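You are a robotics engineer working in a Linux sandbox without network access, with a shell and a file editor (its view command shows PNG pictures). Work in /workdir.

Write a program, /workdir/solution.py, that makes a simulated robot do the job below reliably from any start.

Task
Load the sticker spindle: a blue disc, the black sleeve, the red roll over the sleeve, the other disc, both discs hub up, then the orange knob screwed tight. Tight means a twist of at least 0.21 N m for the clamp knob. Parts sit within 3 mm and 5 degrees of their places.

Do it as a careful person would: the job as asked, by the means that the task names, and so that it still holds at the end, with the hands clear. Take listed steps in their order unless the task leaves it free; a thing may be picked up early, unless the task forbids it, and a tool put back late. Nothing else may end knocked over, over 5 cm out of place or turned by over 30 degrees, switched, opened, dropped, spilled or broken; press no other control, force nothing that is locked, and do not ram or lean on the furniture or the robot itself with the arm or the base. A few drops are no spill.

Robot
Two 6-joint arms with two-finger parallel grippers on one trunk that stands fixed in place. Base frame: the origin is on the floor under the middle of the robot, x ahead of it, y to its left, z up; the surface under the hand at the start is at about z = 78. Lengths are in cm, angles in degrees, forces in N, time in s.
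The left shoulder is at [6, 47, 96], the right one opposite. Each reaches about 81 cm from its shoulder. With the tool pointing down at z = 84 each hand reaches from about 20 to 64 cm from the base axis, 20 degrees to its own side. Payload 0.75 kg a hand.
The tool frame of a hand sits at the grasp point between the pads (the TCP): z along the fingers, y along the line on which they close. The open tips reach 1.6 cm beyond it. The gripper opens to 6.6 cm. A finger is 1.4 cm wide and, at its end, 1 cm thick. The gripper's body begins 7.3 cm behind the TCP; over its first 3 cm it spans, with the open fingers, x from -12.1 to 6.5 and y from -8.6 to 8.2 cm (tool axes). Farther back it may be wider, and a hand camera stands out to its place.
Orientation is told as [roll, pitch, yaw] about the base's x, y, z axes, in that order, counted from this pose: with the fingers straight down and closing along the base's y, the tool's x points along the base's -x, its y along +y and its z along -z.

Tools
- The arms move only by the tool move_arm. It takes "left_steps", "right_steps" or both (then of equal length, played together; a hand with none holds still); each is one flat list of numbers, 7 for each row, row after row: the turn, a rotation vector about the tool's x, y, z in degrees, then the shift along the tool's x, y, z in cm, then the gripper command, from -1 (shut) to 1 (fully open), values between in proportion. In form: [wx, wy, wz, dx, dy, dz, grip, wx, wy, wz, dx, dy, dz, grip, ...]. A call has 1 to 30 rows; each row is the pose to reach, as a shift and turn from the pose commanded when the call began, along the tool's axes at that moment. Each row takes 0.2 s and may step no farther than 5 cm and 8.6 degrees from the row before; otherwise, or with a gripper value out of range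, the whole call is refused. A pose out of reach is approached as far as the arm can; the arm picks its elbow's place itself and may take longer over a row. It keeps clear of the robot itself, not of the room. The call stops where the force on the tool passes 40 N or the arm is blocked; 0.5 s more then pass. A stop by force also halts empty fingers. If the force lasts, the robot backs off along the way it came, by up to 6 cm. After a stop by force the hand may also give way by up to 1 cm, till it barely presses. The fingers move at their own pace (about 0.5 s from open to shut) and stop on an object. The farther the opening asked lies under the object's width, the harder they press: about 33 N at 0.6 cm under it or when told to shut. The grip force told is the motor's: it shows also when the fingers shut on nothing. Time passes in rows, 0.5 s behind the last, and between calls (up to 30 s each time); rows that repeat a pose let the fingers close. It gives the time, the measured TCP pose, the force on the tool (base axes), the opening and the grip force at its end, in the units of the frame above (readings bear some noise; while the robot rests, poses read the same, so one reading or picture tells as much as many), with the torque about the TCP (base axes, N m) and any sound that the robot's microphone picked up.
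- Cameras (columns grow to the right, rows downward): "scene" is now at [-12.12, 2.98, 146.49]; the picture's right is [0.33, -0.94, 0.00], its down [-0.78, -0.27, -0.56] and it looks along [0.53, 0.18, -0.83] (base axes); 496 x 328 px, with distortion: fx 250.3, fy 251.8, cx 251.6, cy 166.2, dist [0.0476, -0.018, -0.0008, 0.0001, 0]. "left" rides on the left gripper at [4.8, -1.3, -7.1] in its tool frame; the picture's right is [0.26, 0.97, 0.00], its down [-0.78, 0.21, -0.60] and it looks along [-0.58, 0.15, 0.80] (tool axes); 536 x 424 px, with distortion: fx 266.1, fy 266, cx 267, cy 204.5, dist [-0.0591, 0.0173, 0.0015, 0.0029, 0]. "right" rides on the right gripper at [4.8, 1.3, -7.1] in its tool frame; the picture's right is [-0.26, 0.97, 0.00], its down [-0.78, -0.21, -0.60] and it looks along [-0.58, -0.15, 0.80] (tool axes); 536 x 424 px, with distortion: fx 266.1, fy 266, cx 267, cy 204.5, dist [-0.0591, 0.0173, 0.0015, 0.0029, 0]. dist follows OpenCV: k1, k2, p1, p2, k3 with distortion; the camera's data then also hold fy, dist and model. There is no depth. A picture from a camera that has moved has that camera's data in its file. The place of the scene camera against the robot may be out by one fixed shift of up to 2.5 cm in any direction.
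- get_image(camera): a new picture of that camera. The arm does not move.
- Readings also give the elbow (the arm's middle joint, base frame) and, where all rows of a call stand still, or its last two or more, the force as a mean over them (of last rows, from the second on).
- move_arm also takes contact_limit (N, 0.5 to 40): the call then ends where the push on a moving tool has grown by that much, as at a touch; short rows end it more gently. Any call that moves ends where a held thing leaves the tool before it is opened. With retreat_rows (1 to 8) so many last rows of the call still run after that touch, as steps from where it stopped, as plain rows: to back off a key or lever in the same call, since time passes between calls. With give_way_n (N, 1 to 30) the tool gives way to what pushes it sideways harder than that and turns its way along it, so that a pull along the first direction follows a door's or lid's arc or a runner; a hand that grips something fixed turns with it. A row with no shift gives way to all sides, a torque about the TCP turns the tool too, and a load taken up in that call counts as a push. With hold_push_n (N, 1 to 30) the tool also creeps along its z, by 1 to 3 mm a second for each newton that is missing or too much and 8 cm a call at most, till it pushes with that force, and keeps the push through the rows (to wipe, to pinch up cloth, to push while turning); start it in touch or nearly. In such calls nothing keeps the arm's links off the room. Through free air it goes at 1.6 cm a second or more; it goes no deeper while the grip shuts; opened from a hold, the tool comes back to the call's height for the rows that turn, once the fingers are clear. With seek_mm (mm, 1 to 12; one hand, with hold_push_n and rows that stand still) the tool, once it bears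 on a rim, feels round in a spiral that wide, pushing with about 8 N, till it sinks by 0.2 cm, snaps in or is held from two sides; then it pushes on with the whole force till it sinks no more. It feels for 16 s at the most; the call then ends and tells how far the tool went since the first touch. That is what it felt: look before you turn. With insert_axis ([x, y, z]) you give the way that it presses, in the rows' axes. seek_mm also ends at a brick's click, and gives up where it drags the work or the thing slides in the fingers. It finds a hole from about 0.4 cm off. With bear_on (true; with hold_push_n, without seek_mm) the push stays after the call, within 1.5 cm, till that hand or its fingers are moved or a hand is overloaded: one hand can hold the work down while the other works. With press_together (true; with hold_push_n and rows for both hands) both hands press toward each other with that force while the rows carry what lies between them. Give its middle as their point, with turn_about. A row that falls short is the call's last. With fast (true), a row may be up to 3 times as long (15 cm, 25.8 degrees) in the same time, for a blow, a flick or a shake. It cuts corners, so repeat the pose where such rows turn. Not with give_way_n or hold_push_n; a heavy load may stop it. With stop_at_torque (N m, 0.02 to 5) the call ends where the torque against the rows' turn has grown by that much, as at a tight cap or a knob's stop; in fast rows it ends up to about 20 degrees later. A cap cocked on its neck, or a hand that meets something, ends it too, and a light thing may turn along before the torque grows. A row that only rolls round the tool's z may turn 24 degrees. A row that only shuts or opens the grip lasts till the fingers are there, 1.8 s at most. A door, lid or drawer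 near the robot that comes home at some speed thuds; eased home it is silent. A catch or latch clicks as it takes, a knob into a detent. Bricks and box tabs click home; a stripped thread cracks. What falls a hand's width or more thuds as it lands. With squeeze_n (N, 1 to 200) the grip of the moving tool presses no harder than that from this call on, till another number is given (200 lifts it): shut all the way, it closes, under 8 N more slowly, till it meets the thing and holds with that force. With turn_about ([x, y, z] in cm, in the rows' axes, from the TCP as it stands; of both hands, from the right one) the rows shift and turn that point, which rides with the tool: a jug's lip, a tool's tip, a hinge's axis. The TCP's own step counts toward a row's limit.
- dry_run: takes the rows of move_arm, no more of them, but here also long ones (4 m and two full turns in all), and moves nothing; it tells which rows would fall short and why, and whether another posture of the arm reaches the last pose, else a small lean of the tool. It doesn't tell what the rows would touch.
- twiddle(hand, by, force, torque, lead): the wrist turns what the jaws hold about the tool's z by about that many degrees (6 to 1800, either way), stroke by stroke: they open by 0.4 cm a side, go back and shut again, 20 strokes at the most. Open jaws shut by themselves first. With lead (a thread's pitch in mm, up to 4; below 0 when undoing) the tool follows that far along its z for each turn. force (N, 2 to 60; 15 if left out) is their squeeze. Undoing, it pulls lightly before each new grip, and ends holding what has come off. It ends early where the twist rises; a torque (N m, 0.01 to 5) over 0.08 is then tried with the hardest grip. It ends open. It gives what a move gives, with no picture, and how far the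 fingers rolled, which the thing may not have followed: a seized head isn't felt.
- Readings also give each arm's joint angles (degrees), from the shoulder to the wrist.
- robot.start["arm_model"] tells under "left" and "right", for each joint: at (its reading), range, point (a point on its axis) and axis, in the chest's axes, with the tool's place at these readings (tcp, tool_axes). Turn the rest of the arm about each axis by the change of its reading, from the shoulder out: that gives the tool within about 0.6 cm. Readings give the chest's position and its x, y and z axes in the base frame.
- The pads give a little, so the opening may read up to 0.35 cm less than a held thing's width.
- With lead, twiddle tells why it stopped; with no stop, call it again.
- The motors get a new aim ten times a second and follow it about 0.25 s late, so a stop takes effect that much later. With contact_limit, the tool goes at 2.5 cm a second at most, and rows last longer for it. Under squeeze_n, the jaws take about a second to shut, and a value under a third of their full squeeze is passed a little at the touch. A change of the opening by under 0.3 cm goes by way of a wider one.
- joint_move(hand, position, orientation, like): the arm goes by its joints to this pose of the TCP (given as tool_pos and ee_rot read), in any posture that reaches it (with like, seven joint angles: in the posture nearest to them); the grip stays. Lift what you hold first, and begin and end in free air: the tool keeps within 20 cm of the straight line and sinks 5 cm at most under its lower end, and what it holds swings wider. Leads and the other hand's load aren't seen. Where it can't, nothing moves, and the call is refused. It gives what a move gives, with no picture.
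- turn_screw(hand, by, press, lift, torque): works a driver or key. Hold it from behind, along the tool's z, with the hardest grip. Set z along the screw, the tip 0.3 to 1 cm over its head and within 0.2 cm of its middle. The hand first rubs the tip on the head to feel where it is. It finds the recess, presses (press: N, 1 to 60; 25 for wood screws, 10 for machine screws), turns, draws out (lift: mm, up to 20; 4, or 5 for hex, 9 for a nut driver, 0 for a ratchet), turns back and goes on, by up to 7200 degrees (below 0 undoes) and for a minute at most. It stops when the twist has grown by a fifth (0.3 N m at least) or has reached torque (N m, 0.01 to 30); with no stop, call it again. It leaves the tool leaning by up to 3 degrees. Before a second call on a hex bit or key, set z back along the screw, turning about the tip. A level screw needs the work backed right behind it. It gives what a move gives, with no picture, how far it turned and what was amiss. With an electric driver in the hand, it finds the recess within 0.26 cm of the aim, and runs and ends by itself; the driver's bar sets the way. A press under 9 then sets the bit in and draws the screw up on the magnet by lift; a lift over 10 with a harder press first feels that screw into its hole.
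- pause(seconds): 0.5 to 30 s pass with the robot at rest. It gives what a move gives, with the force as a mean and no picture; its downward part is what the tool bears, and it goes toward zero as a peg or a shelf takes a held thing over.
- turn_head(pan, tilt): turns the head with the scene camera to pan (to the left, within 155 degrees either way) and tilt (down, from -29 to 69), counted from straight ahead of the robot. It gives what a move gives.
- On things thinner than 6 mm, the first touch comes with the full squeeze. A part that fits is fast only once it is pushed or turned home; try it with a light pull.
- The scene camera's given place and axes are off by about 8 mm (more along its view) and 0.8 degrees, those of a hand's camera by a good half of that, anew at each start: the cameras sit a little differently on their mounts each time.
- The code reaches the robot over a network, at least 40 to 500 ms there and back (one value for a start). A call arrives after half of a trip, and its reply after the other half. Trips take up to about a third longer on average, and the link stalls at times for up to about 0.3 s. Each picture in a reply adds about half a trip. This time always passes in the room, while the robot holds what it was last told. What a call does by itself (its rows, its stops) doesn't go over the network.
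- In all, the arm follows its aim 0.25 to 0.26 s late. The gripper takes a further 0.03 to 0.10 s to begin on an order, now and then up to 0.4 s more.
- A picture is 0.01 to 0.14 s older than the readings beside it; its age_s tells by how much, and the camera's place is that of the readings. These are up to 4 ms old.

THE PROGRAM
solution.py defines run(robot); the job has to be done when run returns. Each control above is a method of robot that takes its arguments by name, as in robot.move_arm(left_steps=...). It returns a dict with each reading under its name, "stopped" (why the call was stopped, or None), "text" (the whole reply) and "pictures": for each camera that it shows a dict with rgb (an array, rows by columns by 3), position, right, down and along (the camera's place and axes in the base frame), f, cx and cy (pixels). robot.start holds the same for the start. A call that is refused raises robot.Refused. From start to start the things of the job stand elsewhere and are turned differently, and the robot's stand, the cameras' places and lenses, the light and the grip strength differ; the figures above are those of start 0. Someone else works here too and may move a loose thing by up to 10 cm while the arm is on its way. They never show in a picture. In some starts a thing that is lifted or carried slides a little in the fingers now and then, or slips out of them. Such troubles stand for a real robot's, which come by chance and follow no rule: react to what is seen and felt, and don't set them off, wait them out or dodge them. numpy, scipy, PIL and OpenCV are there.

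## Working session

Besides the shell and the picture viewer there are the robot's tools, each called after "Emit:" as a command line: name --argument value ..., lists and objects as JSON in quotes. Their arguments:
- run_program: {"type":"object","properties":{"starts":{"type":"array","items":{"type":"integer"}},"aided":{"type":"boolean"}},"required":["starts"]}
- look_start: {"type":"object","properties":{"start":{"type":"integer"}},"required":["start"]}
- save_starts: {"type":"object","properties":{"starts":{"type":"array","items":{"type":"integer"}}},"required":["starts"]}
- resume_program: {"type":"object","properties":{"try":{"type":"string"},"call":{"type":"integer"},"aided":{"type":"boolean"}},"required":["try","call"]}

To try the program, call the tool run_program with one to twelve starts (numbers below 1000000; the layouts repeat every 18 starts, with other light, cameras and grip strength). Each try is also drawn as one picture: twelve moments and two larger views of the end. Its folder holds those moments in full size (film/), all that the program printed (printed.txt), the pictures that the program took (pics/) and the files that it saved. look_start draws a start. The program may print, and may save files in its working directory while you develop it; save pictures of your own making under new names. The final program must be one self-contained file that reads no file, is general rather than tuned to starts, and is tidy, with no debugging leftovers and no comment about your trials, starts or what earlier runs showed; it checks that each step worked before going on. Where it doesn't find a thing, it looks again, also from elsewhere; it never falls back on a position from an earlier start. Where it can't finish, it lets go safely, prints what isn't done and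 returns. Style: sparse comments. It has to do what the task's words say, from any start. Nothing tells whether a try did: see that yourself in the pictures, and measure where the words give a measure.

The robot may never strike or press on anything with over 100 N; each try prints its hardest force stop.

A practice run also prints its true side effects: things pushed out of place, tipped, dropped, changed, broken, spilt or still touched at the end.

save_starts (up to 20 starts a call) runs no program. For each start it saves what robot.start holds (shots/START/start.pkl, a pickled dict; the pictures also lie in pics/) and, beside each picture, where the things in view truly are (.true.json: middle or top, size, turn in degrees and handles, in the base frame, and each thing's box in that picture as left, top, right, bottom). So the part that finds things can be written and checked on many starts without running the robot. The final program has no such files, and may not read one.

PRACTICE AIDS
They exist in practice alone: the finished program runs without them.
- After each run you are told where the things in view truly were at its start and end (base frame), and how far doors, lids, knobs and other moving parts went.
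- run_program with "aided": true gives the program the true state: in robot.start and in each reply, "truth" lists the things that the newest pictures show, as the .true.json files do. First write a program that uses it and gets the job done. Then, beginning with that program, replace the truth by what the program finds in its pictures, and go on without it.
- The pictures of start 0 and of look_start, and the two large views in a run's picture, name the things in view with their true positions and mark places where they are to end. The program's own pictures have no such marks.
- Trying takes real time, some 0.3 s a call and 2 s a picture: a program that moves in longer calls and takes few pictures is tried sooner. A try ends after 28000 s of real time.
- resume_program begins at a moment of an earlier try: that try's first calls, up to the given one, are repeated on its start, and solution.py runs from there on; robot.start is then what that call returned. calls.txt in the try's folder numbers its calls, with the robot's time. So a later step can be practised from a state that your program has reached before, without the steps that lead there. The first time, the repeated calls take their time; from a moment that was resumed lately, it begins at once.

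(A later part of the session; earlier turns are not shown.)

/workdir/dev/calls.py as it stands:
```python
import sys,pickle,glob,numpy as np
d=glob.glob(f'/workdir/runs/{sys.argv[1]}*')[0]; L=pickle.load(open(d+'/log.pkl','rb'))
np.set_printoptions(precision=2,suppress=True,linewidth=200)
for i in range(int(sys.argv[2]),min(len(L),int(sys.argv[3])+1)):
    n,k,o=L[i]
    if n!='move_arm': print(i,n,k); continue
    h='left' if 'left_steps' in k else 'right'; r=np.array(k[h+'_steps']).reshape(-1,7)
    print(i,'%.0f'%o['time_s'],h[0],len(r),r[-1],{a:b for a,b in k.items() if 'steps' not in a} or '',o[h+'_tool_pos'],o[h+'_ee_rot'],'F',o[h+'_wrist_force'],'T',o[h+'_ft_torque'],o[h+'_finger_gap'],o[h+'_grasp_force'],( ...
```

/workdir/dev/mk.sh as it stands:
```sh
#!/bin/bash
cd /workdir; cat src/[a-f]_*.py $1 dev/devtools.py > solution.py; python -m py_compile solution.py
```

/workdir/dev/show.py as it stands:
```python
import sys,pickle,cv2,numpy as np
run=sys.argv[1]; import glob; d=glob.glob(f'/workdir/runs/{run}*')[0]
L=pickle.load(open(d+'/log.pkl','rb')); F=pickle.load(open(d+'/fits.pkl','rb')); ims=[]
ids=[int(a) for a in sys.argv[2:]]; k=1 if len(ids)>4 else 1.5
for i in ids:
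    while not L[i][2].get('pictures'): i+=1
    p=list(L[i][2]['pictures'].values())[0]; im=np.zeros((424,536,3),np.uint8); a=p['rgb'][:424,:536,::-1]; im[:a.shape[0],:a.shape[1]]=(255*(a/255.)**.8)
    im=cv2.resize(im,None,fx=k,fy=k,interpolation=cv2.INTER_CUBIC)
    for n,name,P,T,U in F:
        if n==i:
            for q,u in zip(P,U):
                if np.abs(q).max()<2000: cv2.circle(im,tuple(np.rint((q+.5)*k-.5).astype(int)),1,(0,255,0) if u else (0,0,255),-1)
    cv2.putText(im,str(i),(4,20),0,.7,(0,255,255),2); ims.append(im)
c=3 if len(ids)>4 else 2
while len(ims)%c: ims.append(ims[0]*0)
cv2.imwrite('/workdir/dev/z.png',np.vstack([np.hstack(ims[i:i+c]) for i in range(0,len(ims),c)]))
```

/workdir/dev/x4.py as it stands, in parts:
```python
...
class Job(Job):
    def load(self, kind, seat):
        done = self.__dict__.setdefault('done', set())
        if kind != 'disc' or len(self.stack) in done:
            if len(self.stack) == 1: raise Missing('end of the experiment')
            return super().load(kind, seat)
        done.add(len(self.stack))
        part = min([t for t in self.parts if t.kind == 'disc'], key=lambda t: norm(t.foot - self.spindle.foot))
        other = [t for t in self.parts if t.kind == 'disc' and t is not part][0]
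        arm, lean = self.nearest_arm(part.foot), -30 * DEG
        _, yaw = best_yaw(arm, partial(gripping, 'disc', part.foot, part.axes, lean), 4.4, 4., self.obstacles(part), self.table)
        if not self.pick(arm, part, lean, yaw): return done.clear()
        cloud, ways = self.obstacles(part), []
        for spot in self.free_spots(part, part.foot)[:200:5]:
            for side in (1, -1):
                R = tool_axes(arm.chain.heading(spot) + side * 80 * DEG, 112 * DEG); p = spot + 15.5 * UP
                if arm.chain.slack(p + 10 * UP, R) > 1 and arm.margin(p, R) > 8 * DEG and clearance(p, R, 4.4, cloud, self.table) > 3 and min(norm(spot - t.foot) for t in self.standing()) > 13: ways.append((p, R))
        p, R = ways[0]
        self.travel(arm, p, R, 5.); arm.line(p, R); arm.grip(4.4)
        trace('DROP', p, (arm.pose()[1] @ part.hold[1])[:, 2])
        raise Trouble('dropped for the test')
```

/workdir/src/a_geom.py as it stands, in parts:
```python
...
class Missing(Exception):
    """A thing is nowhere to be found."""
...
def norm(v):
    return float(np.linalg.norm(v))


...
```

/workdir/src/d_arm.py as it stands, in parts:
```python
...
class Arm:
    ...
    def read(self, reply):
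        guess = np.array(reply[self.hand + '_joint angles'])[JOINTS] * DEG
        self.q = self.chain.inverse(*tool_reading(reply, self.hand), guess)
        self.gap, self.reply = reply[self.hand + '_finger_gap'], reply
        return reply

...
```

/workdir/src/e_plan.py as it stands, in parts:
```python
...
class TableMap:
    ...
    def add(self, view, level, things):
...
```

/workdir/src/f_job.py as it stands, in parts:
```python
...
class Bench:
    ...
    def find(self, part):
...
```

```bash
cd /workdir; sed -i 's/112 \* DEG); p = spot + 15.5 \* UP/106 * DEG); p = spot + 12.7 * UP/; s/for spot in self.free_spots(part, part.foot)\[:200:5\]/for spot in self.free_spots(part, np.array([42., 30, 78]))[:300:5]/' dev/x4.py; python - <<'E'
s=open('/workdir/dev/x4.py').read()
s=s.replace("""        done = self.__dict__.setdefault('done', set())
        if kind != 'disc' or len(self.stack) in done:
            if len(self.stack) == 1: raise Missing('end of the experiment')
            return super().load(kind, seat)
        done.add(len(self.stack))
        part = min([t for t in self.parts if t.kind == 'disc'], key=lambda t: norm(t.foot - self.spindle.foot))
        other = [t for t in self.parts if t.kind == 'disc' and t is not part][0]
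""","""        done = self.__dict__.setdefault('done', [])
        if len(self.stack) == 1: raise Missing('end of the experiment')
        part = self.parts[0] if not done else done[0]
        if not part.seen: self.find(part)
        if part.toppled: done += [part] * 4
        if len(done) > 3 or part.state != 'loose': return super().load(kind, seat)
        done.append(part)
""").replace("return done.clear()","return")
open('/workdir/dev/x4.py','w').write(s)
E
dev/mk.sh dev/x4.py
```

```text
(no output)
```

Emit:
run_program --starts '[4,6]'

```text
start 4: the program ran to its end; ended at 220 s after 129 calls; force stops 0; side effects: none; picture: runs/019_start4/film.png
truly, at the start (base frame, cm): guide disc middle [39.8, 24.5, 78.9], turned -92.0 degrees; core sleeve middle [37.1, -13.0, 80.2], turned -135.0 degrees; sticker roll middle [28.3, -16.2, 80.8], turned -28.0 degrees; guide disc middle [40.1, 12.5, 78.9], turned 107.0 degrees; clamp knob middle [48.6, 4.7, 78.9], turned 121.0 degrees; parcel scale tare button middle [52.6, -20.0, 84.4], slid to -0.0 (shut 0.0, open 0.2)
truly, at the end (base frame, cm): guide disc middle [45.8, 35.7, 78.9], turned -16.0 degrees; core sleeve middle [37.1, -13.0, 80.2], turned -135.0 degrees; sticker roll middle [28.3, -16.2, 80.8], turned -28.0 degrees; guide disc middle [37.2, -2.6, 80.3], turned 92.0 degrees; clamp knob middle [48.6, 4.7, 78.9], turned 121.0 degrees; parcel scale tare button middle [52.6, -20.0, 84.4], slid to -0.0 (shut 0.0, open 0.2); rubber stamp middle [61.0, -41.0, 90.9], turned -80.0 degrees
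truly, parts that move: parcel scale tare button slides from 0 (shut) to 2 (open) mm: -0 at the start, -0 to -0 on the way, -0 at the end; undo key slides from 0 (shut) to 3 (open) mm: -0 at the start, -0 to -0 on the way, -0 at the end; print key slides from 0 (shut) to 3 (open) mm: -0 at the start, -0 to -0 on the way, -0 at the end; mode dial turns from -40 (shut) to 40 (open) degrees: -40 at the start, -40 to -40 on the way, -40 at the end; terminal power switch turns from -12 (shut) to 12 (open) degrees: 12 at the start, 12 to 12 on the way, 12 at the end; feed key slides from 0 (shut) to 3 (open) mm: -0 at the start, -0 to -0 on the way, -0 at the end
Trying again: dropped for the test
Trying again: dropped for the test
Stopped: end of the experiment
Not done: the sleeve is not fitted, the roll is not fitted, the disc is not fitted, the knob is not fitted, the knob is not tight

start 6: the program ran to its end; ended at 229 s after 112 calls; force stops 0; side effects: none; picture: runs/019_start6/film.png
truly, at the start (base frame, cm): guide disc middle [30.6, 25.7, 78.9], turned 117.0 degrees; core sleeve middle [45.5, -7.1, 80.2], turned 64.0 degrees; sticker roll middle [37.4, 0.9, 80.8], turned -75.0 degrees; guide disc middle [44.9, 25.3, 78.9], turned 13.0 degrees; clamp knob middle [29.1, 3.4, 78.9], turned -104.0 degrees; parcel scale tare button middle [52.6, -5.0, 84.4], slid to -0.0 (shut 0.0, open 0.2); parcel scale middle [64.5, 1.0, 97.0], turned -90.0 degrees; rubber stamp middle [61.0, -26.0, 90.9], turned -80.0 degrees
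truly, at the end (base frame, cm): guide disc middle [46.4, 51.6, 78.9], turned 29.0 degrees; core sleeve middle [45.5, -7.1, 80.2], turned 64.0 degrees; sticker roll middle [37.4, 0.9, 80.8], turned -75.0 degrees; guide disc middle [37.2, 12.5, 80.3], turned -1.0 degrees; clamp knob middle [29.1, 3.4, 78.9], turned -104.0 degrees; rubber stamp middle [61.0, -26.0, 90.9], turned -80.0 degrees
truly, parts that move: parcel scale tare button slides from 0 (shut) to 2 (open) mm: -0 at the start, -0 to -0 on the way, -0 at the end; print key slides from 0 (shut) to 3 (open) mm: -0 at the start, -0 to -0 on the way, -0 at the end; undo key slides from 0 (shut) to 3 (open) mm: -0 at the start, -0 to -0 on the way, -0 at the end; mode dial turns from -40 (shut) to 40 (open) degrees: -40 at the start, -40 to -40 on the way, -40 at the end; terminal power switch turns from -12 (shut) to 12 (open) degrees: 12 at the start, 12 to 12 on the way, 12 at the end; feed key slides from 0 (shut) to 3 (open) mm: -0 at the start, -0 to -0 on the way, -0 at the end
Trying again: dropped for the test
Stopped: end of the experiment
Not done: the sleeve is not fitted, the roll is not fitted, the disc is not fitted, the knob is not fitted, the knob is not tight
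```

```bash
cd /workdir; for s in 4 6; do echo == $s; sed -n '/DROP/,$p' runs/019_start$s/trace.txt | grep "astray\|flip\|pinch\|STOP\|SOUND\|DROP\|route\|disc lost" | cut -c1-140 | head -24; done
```

```text
== 4
[40 80] DROP [46.   34.   90.67] [ 0.1   0.69 -0.72]
[46 92] left disc lost q 1.00 cover 1.00 [  4.28 -12.13  -0.01]
[46 92]    surprise disc lost
[94 168] SOUND heard: thud
[94 168] DROP [42.   30.   90.72] [-0.4  -0.57 -0.72]
[100 180] left disc lost q 1.00 cover 1.00 [6.5  4.43 0.09]
[100 180]    surprise disc lost
[100 180] route disc 0.35 left [ 12. -45. -60.] None
== 6
[42 91] DROP [36.   36.   90.85] [-0.35 -0.6  -0.72]
[48 104] left disc lost q 0.67 cover 1.00 [13.5  17.57  0.61]
[48 104] astray disc q 0.31 cover 0.81 [36.39 12.95 79.29] [-0.02 -0.04  1.  ] gap 0.96 colour 0.00
[48 104] astray disc q 0.82 cover 0.70 [43.65 25.9  79.9 ] [-0.08  0.05 -1.  ] gap -0.16 colour 1.00
[48 104] astray disc q 1.00 cover 1.00 [45.98 53.63 80.11] [ 0.02 -0.   -1.  ] gap 0.13 colour 0.97
[48 104] flip 1.8727298811271038 left -119.99999999999999
[52 121] astray disc q 0.98 cover 0.98 [46.41 53.48 80.09] [ 0.1   0.04 -0.99] gap 0.06 colour 0.81
[54 124] astray disc q 0.93 cover 0.87 [46.45 53.47 80.07] [ 0.09  0.05 -0.99] gap 0.05 colour 0.91
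[63 139] pinched 0.36
[69 154] STOP stopped in row 4 (left hand): the force on the tool changed by as much []
[78 174] left disc lost q 1.00 cover 1.00 [ 2.77 -0.48  0.18]
[78 174]    surprise disc lost
[78 174] route disc 0.00 left [  0. -30. -45.] None
```

```bash
cd /workdir; python dev/calls.py 019_start6 50 79 | cut -c1-210; python dev/show.py 019_start6 54 63 68 70 74 78
```

```text
50 119 l 6 [ -5.54   5.06 -24.28  -3.41  -3.31  -0.46   1.  ]  [47.64, 56.53, 91.91] [42.9, -1.5, 149.5] F [-12.2, -4.9, -0.9] T [0.11, -0.13, 0.09] 6.55 0.0  
51 121 l 4 [ 0.99 -0.31  0.5   0.1  -3.98  1.6   0.03]  [48.58, 57.93, 88.12] [42.4, -2.1, 149.3] F [-10.6, -4.9, 0.8] T [-0.1, 0.07, -0.01] 3.38 0.1  
52 get_image {'camera': 'left'}
53 124 l 5 [-0.69 -0.46  0.44 -0.29 -3.21  4.12  0.03]  [48.38, 58.14, 83.16] [42.4, -1.3, 148.6] F [3.9, 0.3, 2.8] T [-0.12, 0.11, 0.0] 3.38 0.1  
54 get_image {'camera': 'left'}
55 127 l 7 [ 0.74  0.    0.39  0.92 -1.58  1.6   0.03] {'contact_limit': 15} [48.64, 57.78, 80.68] [42.4, -1.5, 148.3] F [-10.2, -4.9, 1.7] T [-0.08, 0.09, -0.03] 3.38 0.0  
56 128 l 2 [-0.17  0.63 -0.76  0.   -0.36  0.16  0.03]  [48.82, 57.83, 80.36] [42.2, -1.6, 148.8] F [-9.6, -5.1, 4.9] T [-0.04, 0.18, -0.1] 3.37 0.0  
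57 129 l 2 [-0.61 -0.8   0.04 -0.41  0.03  0.5   0.03]  [48.84, 57.85, 80.34] [42.3, -1.5, 148.8] F [4.6, 1.5, 6.0] T [0.06, -0.02, 0.02] 3.31 0.0  
58 131 l 2 [ 1.64  0.53  0.93  0.31  0.87 -1.25  0.03]  [48.83, 57.83, 80.37] [42.2, -1.4, 148.7] F [9.0, 3.8, 0.2] T [0.05, -0.15, 0.06] 3.35 0.0  
59 132 l 3 [-0.35  0.11  0.11  0.01  1.3   1.18  0.03]  [47.86, 56.86, 80.37] [42.0, -1.6, 148.7] F [13.7, 8.0, 1.4] T [0.05, 0.06, -0.06] 3.35 0.0  
60 133 l 2 [-2.03 -1.03 -1.02 -0.07 -0.44  1.74  0.03]  [47.83, 56.81, 80.32] [41.9, -1.5, 148.9] F [13.4, 13.4, 11.0] T [0.23, -0.03, -0.09] 3.36 0.0  
61 135 l 2 [-0.06 -0.11  0.49  0.4   0.21 -0.19  0.03]  [47.84, 56.27, 80.35] [42.6, -1.8, 148.5] F [-9.0, 0.6, 5.9] T [0.28, -0.19, 0.07] 3.33 0.1  
62 138 l 10 [ 1.57  1.01  0.53 -0.09  4.03 -1.75  0.03]  [46.52, 53.97, 82.67] [43.6, -2.1, 148.1] F [9.9, 4.4, -3.7] T [-0.01, 0.11, -0.08] 3.34 0.1  
63 139 l 2 [ 0.  0.  0.  0.  0.  0. -1.] {'squeeze_n': 200} [46.6, 53.85, 83.04] [43.3, -1.8, 148.0] F [8.0, 2.8, -0.4] T [-0.14, 0.07, -0.03] 0.36 32.7  
64 get_image {'camera': 'left'}
65 143 l 11 [ -0.04   0.85  -0.66  -0.21   9.66 -10.64  -1.  ]  [46.8, 53.8, 96.59] [43.8, -2.5, 148.7] F [-1.1, -0.1, -5.6] T [0.12, -0.19, 0.03] 0.31 33.3  
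66 149 l 29 [  0.1    0.69 152.12   0.77  -2.53  -0.92  -1.  ]  [48.76, 55.61, 97.31] [-38.7, 19.1, -9.1] F [-13.4, -5.5, -2.2] T [0.02, -0.13, 0.12] 0.31 33.5  
67 151 l 6 [-0.4   0.41 26.94 -0.2   0.4  -0.13 -1.  ]  [48.97, 55.95, 97.13] [-42.3, 2.2, -29.9] F [-13.6, -6.0, -2.5] T [0.12, -0.15, 0.11] 0.31 33.0  
68 get_image {'camera': 'left'}
69 154 l 29 [ 0.23  1.06  1.61 -0.14  7.65 12.31 -1.  ] {'contact_limit': 15} [48.79, 55.68, 95.41] [-42.7, 2.3, -30.1] F [-1.5, -0.7, -1.6] T [0.02, -0.08, 0.05] 0.31 33.5 stopped in row 4 (left hand): the for
70 160 l 26 [ 0.4   1.11  1.13 -0.02  7.35 11.15 -1.  ] {'contact_limit': 21} [47.89, 54.3, 83.6] [-41.2, 1.0, -31.7] F [2.9, 2.0, 6.4] T [-0.19, 0.3, -0.09] 0.31 33.4  
71 get_image {'camera': 'left'}
72 162 l 2 [0.   0.   0.   0.   0.   0.   0.03]  [47.81, 54.21, 83.29] [-41.2, 1.0, -31.9] F [2.8, 1.1, 3.1] T [-0.11, 0.13, 0.01] 3.4 0.2  
73 166 l 13 [ 0.72 -0.33 -1.16  0.12  5.59 -2.04  0.03] {'contact_limit': 15} [50.32, 58.57, 80.77] [-42.4, 1.6, -31.3] F [-12.8, -6.5, 2.1] T [0.04, -0.15, 0.06] 3.4 0.1  
74 get_image {'camera': 'left'}
75 170 l 9 [-1.48 -1.61  0.45  0.18 -8.84 -9.63  0.03]  [50.41, 58.53, 91.78] [-42.8, 1.8, -30.6] F [0.2, 0.6, -4.6] T [0.12, -0.13, 0.02] 3.4 0.0  
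76 173 l 13 [-43.1  -16.96 -36.45   2.21 -12.64  -2.76   0.03]  [44.96, 53.24, 103.37] [2.7, -2.3, 8.5] F [9.5, 0.7, 2.9] T [-0.09, 0.15, -0.03] 3.4 0.1  
77 174 l 2 [0. 0. 0. 0. 0. 0. 1.]  [44.92, 53.2, 103.37] [2.8, -2.6, 8.5] F [10.0, 1.6, 2.1] T [-0.08, 0.2, 0.02] 6.6 0.1  
78 get_image {'camera': 'left'}
79 179 l 13 [  1.41   0.54  40.17   4.37 -28.85  10.31   1.  ]  [45.28, 24.96, 92.21] [3.4, -0.5, -31.3] F [-7.5, 4.5, -0.8] T [0.08, 0.16, 0.03] 6.6 0.1  
```

View /workdir/dev/z.png

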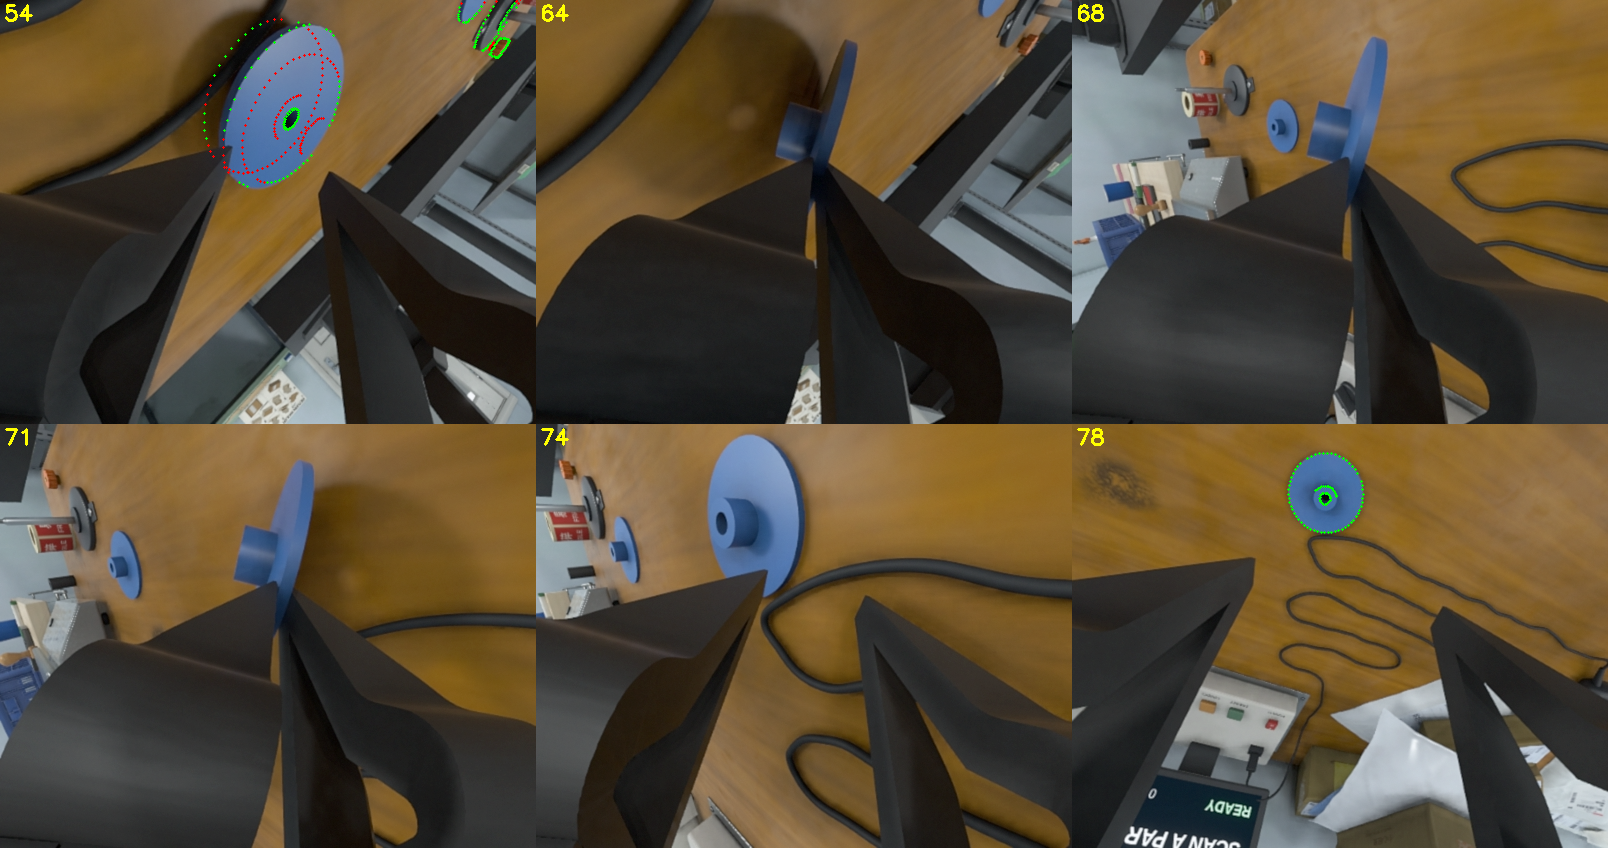

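```bash
cd /workdir; ls; wc -l src/*; cat dev/mk.sh; cat src/f_job.py
```

```text
__pycache__
dev
pics
runs
shots
solution.py
src
src_v1
src_v2
src_v3
start0
  120 src/a_geom.py
  200 src/b_vision.py
  253 src/c_fit.py
  184 src/d_arm.py
  181 src/e_plan.py
  670 src/f_job.py
 1608 total
#!/bin/bash
cd /workdir; cat src/[a-f]_*.py $1 dev/devtools.py > solution.py; python -m py_compile solution.py


# ---------------------------------------------------------------- moving about and seeing

# each part in its order, with the height of its seat above the table
STACK = [('disc', 1.35), ('sleeve', 3.15), ('roll', 1.78), ('disc', 7.55), ('knob', 9.37)]
SLEEVE_TOP = 7.55
THREAD_START = 10.
SEAT_TOLERANCE = .35
HEAD_POSES = (0, 50), (30, 45), (-30, 45), (0, 62), (0, 35)


def resting_level(kind, seat):
    """Where a part comes to rest on the spindle by itself."""
    return THREAD_START if kind == 'knob' else seat


class Bench:
    """Knows where things are, and moves the arms over them."""

    def __init__(self, robot):
        self.robot, self.survey, self.map = robot, Survey(), TableMap()
        self.arms = [Arm(robot, hand, self.survey) for hand in HANDS]
        self.level = self.survey.add([TABLE], .6)
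        self.spindle = Thing(self.survey, 'spindle', self.level)
        self.parts = [Thing(self.survey, kind, self.level) for kind, _ in STACK]
        self.stack, self.active, self.head_shift = [], None, np.zeros(3)
        self.survey.solve()

    @property
    def table(self):
        return self.survey.x[self.level[0]]

    def standing(self, *but):
        return [t for t in [self.spindle] + self.parts if t.state not in ('lost', 'held') and t not in but]

    def obstacles(self, *but):
        return np.vstack([t.cloud() for t in self.standing(*but)] + [self.map.cloud(self.table)])

    def screens(self, thing):
        return [t.screen for t in self.standing(thing) if t.seen]

    def axis_point(self, rise):
        return self.spindle.foot + rise * UP

    def nearest_arm(self, point):
        return min(self.arms, key=lambda arm: norm(point - arm.chain.shoulder))

    def vacant(self, thing, foot):
        return all(norm((foot - t.middle)[:2]) > radius(t.kind) + radius(thing.kind) - 1.2
                   for t in self.standing(thing) if t.seen or thing.state == 'lost')

    def free_spots(self, part, near):
        size = radius(part.kind) + part.toppled * height(part.kind) / 2
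        spots = self.map.spots(size + 1.5) + self.table * UP
        for thing in self.standing(part):
            spots = spots[np.linalg.norm((spots - thing.middle)[:, :2], axis=1) > radius(thing.kind) + size + 3]
        return spots[np.argsort(np.linalg.norm(spots - near, axis=1))]

    def rise(self, arm, level):
        """Straight up as far as the arm reaches, then drawing in."""
        p, R = arm.pose()
        straight = [z for z in np.arange(level, p[2] + 1, -1.) if arm.chain.slack(np.r_[p[:2], z], R) > -.5]
        for z in straight[:1] + [level]:
            if arm.pose()[0][2] < z - 1.:
                goal = np.r_[p[:2], z]
                if arm.line(goal if z in straight else arm.chain.within_reach(goal, R), R):
                    raise Trouble(f'the {arm.hand} arm was stopped on its way up')

    def park(self, arm):
        side = np.sign(arm.chain.shoulder[1])
        self.rise(arm, self.table + TRAVEL)
        arm.swing(np.array([20., 30 * side, self.table + 27]), tool_axes(-50 * DEG * side))
        if self.active is arm:
            self.active = None

    def travel(self, arm, p, R, hanging=0.):
        """Up, over everything, and to the spot above the pose."""
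        if self.active not in (None, arm):
            self.park(self.active)
        self.active = arm
        level = self.table + TRAVEL + hanging
        self.rise(arm, level)
        arm.swing(arm.chain.within_reach(np.r_[p[:2], max(p[2], level)], R), R)

    def view_from(self, arm, target, distance, twist=0.):
        for lean in np.arange(0, 61, 5) * DEG:
            R = tool_axes(arm.chain.heading(target) + twist * (1 - lean), lean)
            p = target - R @ [-2., 0, distance]
            p[2] = max(p[2], self.table + max(TRAVEL + 2, .9 * distance))
            if arm.chain.slack(p, R) > 1:
                break
        self.travel(arm, p, R)
        if arm.opening != OPEN:
            arm.grip(OPEN)

    def head_view(self, pan, tilt):
        if self.active:
            self.park(self.active)
        self.robot.turn_head(pan=pan, tilt=tilt)
        view = View(self.robot.get_image(camera='scene')['pictures']['scene'])
        view.p += self.head_shift
        return view

    def sighting(self, arm, view, thing, fit):
        depth_share = .003 + .0012 * norm(fit.centre - fit.eye) / radius(thing.kind)
        return arm, view.q, fit, (thing.index, PIVOT[thing.kind]), *fit.as_measurement(depth_share, .7 * DEG)

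    def sight(self, arm, view, thing, middle, reach):
        """Finds an upright thing within reach of a point and adds it to the survey."""
        fixed, calibrated = thing.state == 'fitted' or thing is self.spindle, arm.looks > 1
        spread = (1, 1, .3, .02, .02, .01) if calibrated else (1, 1, 1.2, .07, .07, .01)
        starts = [middle] if thing.seen and calibrated else []
        if not (fixed and starts):
            starts += [foot for _, foot in candidates(view, thing.kind, middle, reach) if self.vacant(thing, foot)]
        for foot in starts[:4]:
            fit = fit_thing(view, thing.kind, foot, np.eye(3), spread, screens=self.screens(thing),
                            threaded=thing.state == 'fitted')
            if fit.cover > .2: trace(arm.hand, thing.kind, thing.state, 'q %.2f cover %.2f' % (fit.quality, fit.cover), fit.origin - middle, fit=fit, view=view)
            if fit.quality < .65 or fit.inner_quality < .35 or fit.cover < .45:
                continue
            if calibrated and not fixed and (abs(fit.origin[2] - self.table) > .7 or fit.axis[2] < .99):
                continue
            if thing.state in ('lost', 'fallen') or self.survey.surprise(self.sighting(arm, view, thing, fit)) > 6:
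                trace('   surprise', thing.kind, thing.state)
                if fixed:
                    continue
                trial = Thing(self.survey, thing.kind, self.level)
                trial.put(fit.origin)
                if self.survey.surprise(self.sighting(arm, view, trial, fit)) > 6:
                    continue
                thing.put(fit.origin)
            self.survey.sightings.append(self.sighting(arm, view, thing, fit))
            thing.seen, thing.latest = True, fit.shifted(self.table - fit.origin[2])
            return True
        return False

    def astray_fits(self, view, part, middle, reach):
        """Fits of a part in any pose: as last seen, wherever its colour shows, and on the spindle."""
        kind, screens, spread = part.kind, self.screens(part), (1, 1, .6, .15, .15, .15)
        if part.state == 'fallen':
            yield fit_thing(view, kind, part.foot, part.axes, spread, screens=screens)
        if norm((middle - self.spindle.foot)[:2]) < reach and kind == STACK[len(self.stack)][0]:
            poses = [(self.axis_point(z), np.eye(3)) for z in np.arange(STACK[len(self.stack)][1], TIP, .2)]
            yield search(view, kind, poses, box((.2, .1), (.2, .1), (0, 1)), (.3, .3, .3, .05, .05, .01), screens, True)
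        for _, spot in candidates(view, kind, middle, reach, .2, fallen=True)[:4]:
            yield search(view, kind, resting_poses(kind, spot), box((1.5, .15), (1.5, .15), (0, 1)), spread, screens)

    def sight_astray(self, view, part, middle, reach):
        """Finds a part that does not stand upright on the table."""
        for fit in self.astray_fits(view, part, middle, reach):
            gap = fit.origin[2] + lowest(part.kind, fit.axis) - self.table
            trace('astray', part.kind, 'q %.2f cover %.2f' % (fit.quality, fit.cover), fit.origin, fit.axis, 'gap %.2f' % gap, 'colour %.2f' % colour_share(view, part.kind, fit, self.screens(part)), fit=fit, view=view)
            twin = any(t.kind == part.kind and norm(t.foot - fit.origin) < 1.5 for t in self.standing(part))
            if (fit.quality > .7 and fit.cover > (.45 if part.seen else .85) and -1 < gap < TIP and not twin
                    and colour_share(view, part.kind, fit, self.screens(part)) > .35):
                part.lay(fit.shifted(-gap) if gap < .5 else fit.origin, fit.axis)
                part.seen, part.latest = True, part.foot
                return True
        return False

    def look(self, arm, wanted=None):
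        """Takes a hand picture and returns the things that were found in it."""
        view, found = arm.picture(), []
        if arm.opening == OPEN and arm.finger_fits < 4:
            fit = fit_fingers(view, *arm.pose(view.q), OPEN)
            if fit.quality > .7:
                self.survey.sightings.append((arm, view.q, fit, None, *fit.as_measurement(.004, .15 * DEG)))
                arm.finger_fits += 1
                self.survey.solve()
                arm.place(view)
        below = np.r_[view.p[:2], self.table] + view.R[:, 2] * [6, 6, 0]
        bare = all(part.state != 'fitted' for part in self.parts)
        for thing in [self.spindle] * bare + self.parts:
            if thing.state == 'held' or thing.state == 'lost' and not arm.looks:
                continue
            if thing.state == 'lost':
                middle, reach = below, 25
            else:
                in_view = view.shows(view.project(thing.foot + ring(1.5, PIVOT[thing.kind], 6))).all()
                middle = np.r_[thing.middle[:2], self.table] if thing.state == 'fallen' else thing.foot
                reach = 12 if in_view or thing is wanted or not thing.seen else 3
            if self.sight(arm, view, thing, middle, reach) or (
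                    thing is wanted and self.sight_astray(view, thing, middle, reach)):
                found.append(thing)
                if not arm.looks and len(found) == 1:
                    self.survey.solve()
                    arm.place(view)
        self.survey.solve()
        arm.place(view)
        arm.looks += bool(found)
        if arm.looks > 1:
            self.map.add(view, self.table, self.standing())
        return found

    def guess_places(self, view, spindle_foot):
        """Rough places of everything from the head camera."""
        for thing in [self.spindle] + self.parts:
            thing.lose()
        self.spindle.put(spindle_foot)
        for part in sorted(self.parts, key=lambda t: -radius(t.kind)):
            for _, foot in candidates(view, part.kind, spindle_foot, 40, .2):
                apart = all(norm(foot - t.foot) > radius(t.kind) + radius(part.kind) for t in self.standing())
                if apart and on_table(view, foot):
                    part.put(foot)
                    break

    def calibrate(self, arm):
        """Views the spindle from several sides; False if it is not there."""
        seen = 0
        for count, view in enumerate(((26, 0), (18, 1.1), (18, -1.1), (15, 0), (22, .6), (22, -.6), (30, 0), (17, 0))):
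            self.view_from(arm, self.spindle.foot, *view)
            seen += self.spindle in self.look(arm)
            if seen >= 4 and arm.finger_fits >= 2 or count > 2 and not seen:
                break
        return seen >= 3 and arm.finger_fits >= 1

    def explore(self):
        """Finds the spindle, calibrates both arms on it and looks for the parts."""
        for arm in self.arms:
            self.park(arm)
        for pose in HEAD_POSES:
            view = self.head_view(*pose)
            for _, foot in candidates(view, 'spindle', np.array([42., 0, self.table]), 30, .45)[:2]:
                self.guess_places(view, foot)
                if all(self.calibrate(arm) for arm in sorted(self.arms, key=lambda a: norm(foot - a.chain.shoulder))):
                    self.head_shift = (self.spindle.foot - foot) * [1, 1, 0]
                    for part in self.parts:
                        if not part.seen:
                            self.find(part)
                    for t in self.standing(): trace(t.kind, t.foot, t.seen)
                    return
        raise Missing('the spindle was not found')

    def hunches(self, part):
        """Where to look for a part: where it was, where the head camera sees its like, then all over."""
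        if part.index is not None:
            yield np.r_[part.middle[:2], self.table], 0.
            yield np.r_[part.middle[:2], self.table], 1.
        views = [self.head_view(*pose) for pose in HEAD_POSES[:2]]
        for fallen in (False, True):
            for view in views:
                feet = [foot for _, foot in candidates(view, part.kind, self.spindle.foot, 65, .15, fallen)]
                yield from [(foot, 0.) for foot in feet if self.vacant(part, foot) and on_table(view, foot)][:2]
        for spot in np.array([(x, y, self.table) for y in (0, 18, -18, 36, -36, 54, 72) for x in (30, 50)]):
            if any(on_table(view, spot) for view in views):
                yield spot, 0.

    def find(self, part):
        part.lose()
        for spot, twist in self.hunches(part):
            arm = self.nearest_arm(spot)
            self.view_from(arm, spot, 25, twist)
            if part in self.look(arm, part):
                return True
        return False

    def in_tool(self, arm, part, hold, threaded=False):
        """Measures the pose of a part between the fingers in the tool's axes; None if it is not seen there."""
        view = arm.picture()
        p, R = arm.pose(view.q)
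        view.p, view.R = (view.p - p) @ R, R.T @ view.R
        screens, spread = [((self.spindle.foot - p) @ R, R.T, 'spindle')], (.3, .1, .3, .03, .06, .01)
        best = fit_thing(view, part.kind, *hold, spread, (7, 4, 3, 3), screens, threaded)
        if best.quality < .72:
            swings = [turn([0, tilt * DEG, 0]) for tilt in range(-30, 31, 5)]
            poses = [(UP + swing @ (hold[0] - UP), swing @ hold[1]) for swing in swings]
            other = search(view, part.kind, poses, box((1.5, .1), (0, 1), (2, .1)), spread, screens, threaded)
            best = other if other.matched > 1.15 * best.matched + 3 else best
        change = norm(np.cross(best.axis, hold[1][:, 2]))
        trace('in hand', part.kind, 'q %.2f cover %.2f' % (best.quality, best.cover), best.origin, best.origin - hold[0], np.cross(hold[1][:, 2], best.axis) / DEG, 'gap', arm.gap, fit=best, view=view)
        if best.quality < .5 or best.cover < .3:
            return None
        axes = hold[1] if change < (3.5 if part.kind == 'knob' else .8) * DEG else best.axes
        return best.centre - PIVOT[part.kind] * axes[:, 2], axes

    def mount(self, part, level):
        part.index = np.r_[self.spindle.index[:2], self.survey.add([self.table + level], .7)]
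        part.axes, part.state, part.seen = np.eye(3), 'fitted', True

    def seated(self, arm, part, level):
        """Looks whether a part sits this high on the spindle."""
        self.mount(part, level)
< truncated lines 305-363 >
..., arm, part, lean, yaw):
        """Brings the open fingers round a part and gives its pose between them; None if it is elsewhere."""
        kind, planned, axis = part.kind, part.middle, part.axes[:, 2]
        p, R = gripping(kind, part.foot, part.axes, lean, yaw)
        point, way = planned_hold(kind, lean)[0], UP if part.toppled else axis
        above = ((part.foot - p) @ way - lowest(kind, -axis if part.toppled else -UP) + 2) * way

        def in_place():
            return norm(part.middle - planned) < 1 and part.axes[:, 2] @ axis > .98

        self.travel(arm, p + above + UP, R)
        arm.opening = approach_opening(kind)
        self.look(arm, part)
        if not in_place() or clearance(p, R, arm.opening, self.obstacles(part), self.table - .2) < .1:
            return None
        if arm.line(part.foot - R @ point + above + UP, R, pace=1.) or part not in self.look(arm, part):
            part.seen = False
            return None
        if not in_place():
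            return None
        foot, R = part.latest, align(axis, part.axes[:, 2]) @ R
        p = foot - R @ point
        arm.settle(p + above, R, point, .25, 2)
        if not arm.ease(p + .3 * way, R):
            raise Trouble(f'the fingers met something above the {kind}')
        arm.settle(p, R, point, .13, 3)
        p, R = arm.pose()
        hold = self.in_tool(arm, part, ((foot - p) @ R, R.T @ part.axes))
        return (hold[0], R.T @ part.axes) if hold is not None and norm(hold[0] - point) < .6 else None

    def pinches(self, arm, part):
        return abs(arm.gap + .12 - GRIP_WIDTH[part.kind]) < .3

    def pick(self, arm, part, lean, yaw):
        """Takes a part and lifts it; False if that has to be done afresh."""
        hold = self.approach(arm, part, lean, yaw)
        if hold is None:
            return False
        arm.grip(0, squeeze_n=200)
        if not self.pinches(arm, part):
            raise Trouble(f'the fingers missed the {part.kind}')
        stood = part.state == 'loose'
        part.state, part.hold = 'held', (hold[0] * [1, 0, 1], hold[1])
        for level in (arm.pose()[0][2] + 4, self.table + TRAVEL):
            self.rise(arm, level)
            self.check_hold(arm, part)
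            if stood and part.regrips < 3 and grip_depth(part.kind, part.hold) < .75:
                part.regrips += 1
                self.put_down(arm, part, part.foot, yaw)
                return False
        return True

    def check_hold(self, arm, part, threaded=False):
        """Tells how far the part has slid in the hand; infinite if it is felt there but not seen."""
        hold = self.in_tool(arm, part, part.hold, threaded)
        if not arm.loaded:
            raise Trouble(f'the {part.kind} left the hand')
        if hold is None:
            return np.inf
        slid, part.hold = norm(hold[0] - part.hold[0]), hold
        return slid

    def held_foot(self, arm, part):
        p, R = arm.pose()
        return p + R @ part.hold[0]

    def carry(self, arm, part, point, yaw):
        p, R = placing(part.kind, part.hold, np.r_[point[:2], self.table + TIP + 2], yaw)
        self.travel(arm, p, R, p[2] - self.table - TRAVEL)
        self.check_hold(arm, part)

    def lower(self, arm, part, point, yaw, pace=.5):
        """Moves the held part toward a point and tells how far above it the part stays."""
        p, R = placing(part.kind, part.hold, point, yaw)
        stopped = arm.line(p, R, pace=pace, contact_limit=16)
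        trace('  lower %.2f' % (point[2] - self.table), self.held_foot(arm, part) - np.r_[point[:2], self.table], arm.reply[arm.hand + '_wrist_force'], stopped)
        if not arm.loaded:
            raise Trouble(f'the {part.kind} left the hand')
        return (self.held_foot(arm, part) - p - R @ part.hold[0])[2]

    def put_down(self, arm, part, spot, yaw):
        self.lower(arm, part, spot + 1.5 * UP, yaw, 1.)
        self.check_hold(arm, part)
        for _ in range(4):
            if self.lower(arm, part, spot, yaw) < .12:
                break
        upright = (arm.pose()[1] @ part.hold[1])[2, 2] > .995
        part.put(self.held_foot(arm, part))
        part.seen = upright
        arm.grip(approach_opening(part.kind))
        self.rise(arm, self.table + TRAVEL)

    def enter(self, arm, part, rim, yaw):
        """Gets the held part's hole over a rim at this height of the spindle."""
        threaded, depth = rim < TIP, .55 if part.kind == 'knob' else .8
        for _ in range(5):
            for _ in range(3):
                p, R = placing(part.kind, part.hold, self.axis_point(rim + .55), yaw)
                if arm.chain.slack(p, R) < -.8 or (R @ part.hold[1])[2, 2] < .999:
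                    raise Trouble(f'the {part.kind} is held too aslant to reach the spindle')
                arm.settle(p, R, part.hold[0], .1)
                slid = self.check_hold(arm, part, threaded)
                if slid < .08:
                    break
            if slid == np.inf and not threaded:
                raise Trouble(f'the {part.kind} is not seen in the hand')
            trace('  hover', self.held_foot(arm, part) - self.spindle.foot)
            goal = self.axis_point(rim - depth)
            if not any(self.lower(arm, part, goal, yaw, .3) < depth - .35 for _ in range(2)):
                arm.feel_down()
                trace('  felt', self.held_foot(arm, part) - self.spindle.foot)
            self.check_hold(arm, part, True)
            offset = self.held_foot(arm, part) - self.axis_point(rim)
            if offset[2] < -.3 and norm(offset[:2]) < .45:
                return
        raise Trouble(f'the {part.kind} did not go on')

    def thread(self, arm, part, rest, yaw):
        """Slides the held part down the spindle to where it rests, and lets go."""
        def left():
            return self.held_foot(arm, part)[2] - self.table - rest

        self.carry(arm, part, self.spindle.foot, yaw)
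        self.enter(arm, part, TIP, yaw)
        if part.kind == 'roll':
            self.lower(arm, part, self.axis_point(SLEEVE_TOP + 1.), yaw)
            self.enter(arm, part, SLEEVE_TOP, yaw)
        for _ in range(10):
            before = left()
            if before < .3:
                break
            self.lower(arm, part, self.axis_point(rest + (.7 if before > 1.5 else .1)), yaw)
            self.check_hold(arm, part, True)
            if left() > max(before - .15, .9):
                self.enter(arm, part, rest + left(), yaw)
        if left() > .9:
            raise Trouble(f'the {part.kind} sticks on the spindle')
        arm.grip(approach_opening(part.kind))
        self.confirm(arm, part, rest)

    def confirm(self, arm, part, level):
        if not self.seated(arm, part, level):
            raise Trouble(f'the {part.kind} is not on its seat')
        self.stack.append(part)

    def plan_flip(self, disc):
        cloud = self.obstacles(disc)

        def cost(arm, yaw):
            return sum(strain(arm, p, R, 8.) + risk(arm, p, R, SCOOP_OPENING, cloud, self.table)
                       for p, R in (scooping(disc.middle, yaw, side) for side in (1, -1)))

        least, arm, yaw = min(((cost(arm, yaw), arm, yaw) for arm in self.arms for yaw in YAWS), key=lambda w: w[0])
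        trace('flip', least, arm.hand, yaw / DEG)
        if least == np.inf:
            raise Trouble('there is no room to turn the disc over')
        return arm, yaw

    def flip(self, disc):
        """Turns over a disc that lies hub down: scoops up its rim, pinches it, rolls the wrist and lets it down."""
        (arm, yaw), planned = self.plan_flip(disc), disc.middle
        back, scoop = np.array([[-1.6, 0, 0], [2., 0, 2.9]]) @ turn([0, 0, yaw]).T
        p, R = scooping(planned, yaw, 1)
        self.travel(arm, p, R)
        arm.opening = SCOOP_OPENING
        for rise in (8., 3.):
            arm.line(p + back + rise * UP, R)
            if disc not in self.look(arm, disc) or norm(disc.middle - planned) > 1:
                return
        p, R = scooping(disc.middle, yaw, 1)
        if not arm.ease(p + back + .4 * UP, R):
            raise Trouble('the fingers met something beside the disc')
        for offset in (back, 0):
            arm.settle(p + offset, R, within=.1, tries=3)
        arm.line(p + scoop, R, pace=.4)
        arm.grip(0, squeeze_n=200)
        trace('pinched', arm.gap)
        arm.picture()
        if not .15 < arm.gap < .7:
            raise Trouble('the fingers missed the rim of the disc')
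        p, R = scooping(disc.middle, yaw, -1)
        self.travel(arm, p, R, 5.)
        arm.picture()
        arm.ease(p + scoop, R)
        arm.picture()
        arm.grip(SCOOP_OPENING)
        arm.ease(p + 2 * back + .5 * UP, R)
        arm.picture()

    def load(self, kind, seat):
        """Brings the next part one step nearer to its seat."""
        waiting = [t for t in self.parts if t.kind == kind and t not in self.stack]
        part = min(waiting, key=lambda t: (t.state == 'loose', t.index is None or norm(t.foot - self.spindle.foot)))
        if not part.seen and not any(self.find(part) for _ in range(3)):
            raise Missing(f'the {kind} was not found')
        rest, offset = resting_level(kind, seat), part.foot - self.spindle.foot
        if norm(offset[:2]) < .5 and not part.toppled and offset[2] < rest + SEAT_TOLERANCE:
            return self.confirm(self.nearest_arm(part.foot), part, np.clip(offset[2], seat, rest))
        if kind == 'disc' and part.axes[2, 2] < -.9:
            try:
                return self.flip(part)
            finally:
                part.lose()
        (arm, lean, yaw, end_yaw), via = self.route(part, seat)
        if not self.pick(arm, part, lean, yaw):
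            trace('AGAIN', kind)
            return
        if via is None:
            self.thread(arm, part, rest, end_yaw)
        else:
            self.carry(arm, part, via, end_yaw)
            self.put_down(arm, part, via, end_yaw)

    def take_knob(self, arm, knob, level):
        """Winds the open hand back and closes it lightly on the knob."""
        point = np.array([0, 0, 1.95])
        arm.roll(-arm.room_to_roll(-1), 22 * DEG)
        R = arm.pose()[1]
        R = align(R[:, 2], -UP) @ R
        arm.settle(self.axis_point(level) - R @ point, R, point, .12)
        arm.grip(0, squeeze_n=16)
        if not self.pinches(arm, knob):
            raise Trouble('the fingers missed the knob')

    def cinch(self, arm, friction):
        """Turns on in small steps with the full grip; True once the twist is there."""
        arm.grip(0, squeeze_n=200)
        twists = []
        while len(twists) < 20 and arm.room_to_roll(1) > -5 * DEG:
            arm.roll(5 * DEG, 2.5 * DEG)
            twists.append(arm.twist() - friction)
            if max(twists) > TIGHT and sum(t > .8 * TIGHT for t in twists) > 1:
                break
            if len(twists) > 5 and np.mean(twists[-4:]) < .1:
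                break
        trace('cinch', np.array(twists), friction)
        return sum(t > .8 * TIGHT for t in twists) > 1

    def tighten(self, knob, seat):
        """Screws the knob down stroke by stroke till it is tight."""
        arm = self.nearest_arm(self.spindle.foot)
        level, R = knob.foot[2] - self.table, tool_axes(arm.chain.heading(self.spindle.foot))
        self.travel(arm, self.axis_point(level + 2), R)
        arm.opening = 4.6
        if not arm.ease(self.axis_point(level + 2.2), R):
            raise Trouble('the fingers met something above the knob')
        idle, tight = [.04], False
        for _ in range(14):
            self.take_knob(arm, knob, max(level, seat))
            before, overdue = arm.q[5], level < seat - .15
            stopped = arm.roll(arm.room_to_roll(1) - overdue * 60 * DEG, 16 * DEG, stop_at_torque=.12)
            level -= PITCH * abs(arm.q[5] - before) / (2 * np.pi)
            trace('stroke %.0f' % (abs(arm.q[5] - before) / DEG), 'level %.2f' % level, 'twist %.3f' % arm.twist(), arm.gap, arm.pose()[0] - self.spindle.foot)
            if stopped or overdue:
                tight = arm.room_to_roll(1) > 40 * DEG and self.cinch(arm, np.clip(np.median(idle), .03, .1))
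            else:
                idle.append(arm.twist())
            arm.grip(4.)
            if tight:
                break
        if not self.seated(arm, knob, seat):
            raise Trouble('the knob is not down on the disc')
        if not tight:
            raise Trouble('the knob does not get tight')
        self.tight = True

    def stow(self, arm, part):
        """Puts a held part on a free spot of the table."""
        cloud, opening = self.obstacles(part), approach_opening(part.kind)
        ways = [(*best_yaw(arm, partial(placing, part.kind, part.hold, spot), opening, 4., cloud, self.table), spot)
                for spot in self.free_spots(part, part.foot)[:60:2]]
        cost, yaw, spot = min(ways, key=lambda way: max(way[0], 2), default=(np.inf, 0, None))
        if cost == np.inf:
            yaw, spot = arm.chain.heading(part.foot), np.r_[part.foot[:2], self.table]
        self.carry(arm, part, spot, yaw)
        self.put_down(arm, part, spot, yaw)

    def recover(self):
        """Frees the working hand and raises it; what it still holds goes back on the table."""
        arm = self.active
        if arm is None:
            return
        arm.rest()
        for part in [t for t in self.parts if t.state == 'held']:
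            if arm.loaded:
                self.stow(arm, part)
            else:
                part.put(arm.pose()[0])
                part.lose()
        if arm.opening == 0:
            arm.grip(min(arm.gap + 2, OPEN))
        self.rise(arm, self.table + TRAVEL)

    def work(self):
        self.explore()
        setbacks, failed = 0, False
        for _ in range(60):
            try:
                if failed:
                    self.recover()
                failed = False
                if len(self.stack) < len(STACK):
                    self.load(*STACK[len(self.stack)])
                else:
                    return self.tighten(self.stack[-1], STACK[-1][1])
            except (Trouble, self.robot.Refused) as trouble:
                setbacks, failed = setbacks + 1, True
                if setbacks > 8:
                    raise
                print('Trying again:', trouble)
                if len(self.stack) == len(STACK):
                    self.stack.pop().lose()
        raise Trouble('too many attempts')

    def finish(self):
        self.recover()
        if self.active:
            self.park(self.active)


def run(robot):
    job = Job(robot)
    for stage in (job.work, job.finish, job.finish):
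        try:
            stage()
        except (Trouble, Missing, robot.Refused) as trouble:
            print('Stopped:', trouble)
    undone = [f'the {kind} is not fitted' for kind, _ in STACK[len(job.stack):]]
    print('Not done: ' + ', '.join(undone + ['the knob is not tight']) if not job.tight else 'The spindle is loaded.')
```

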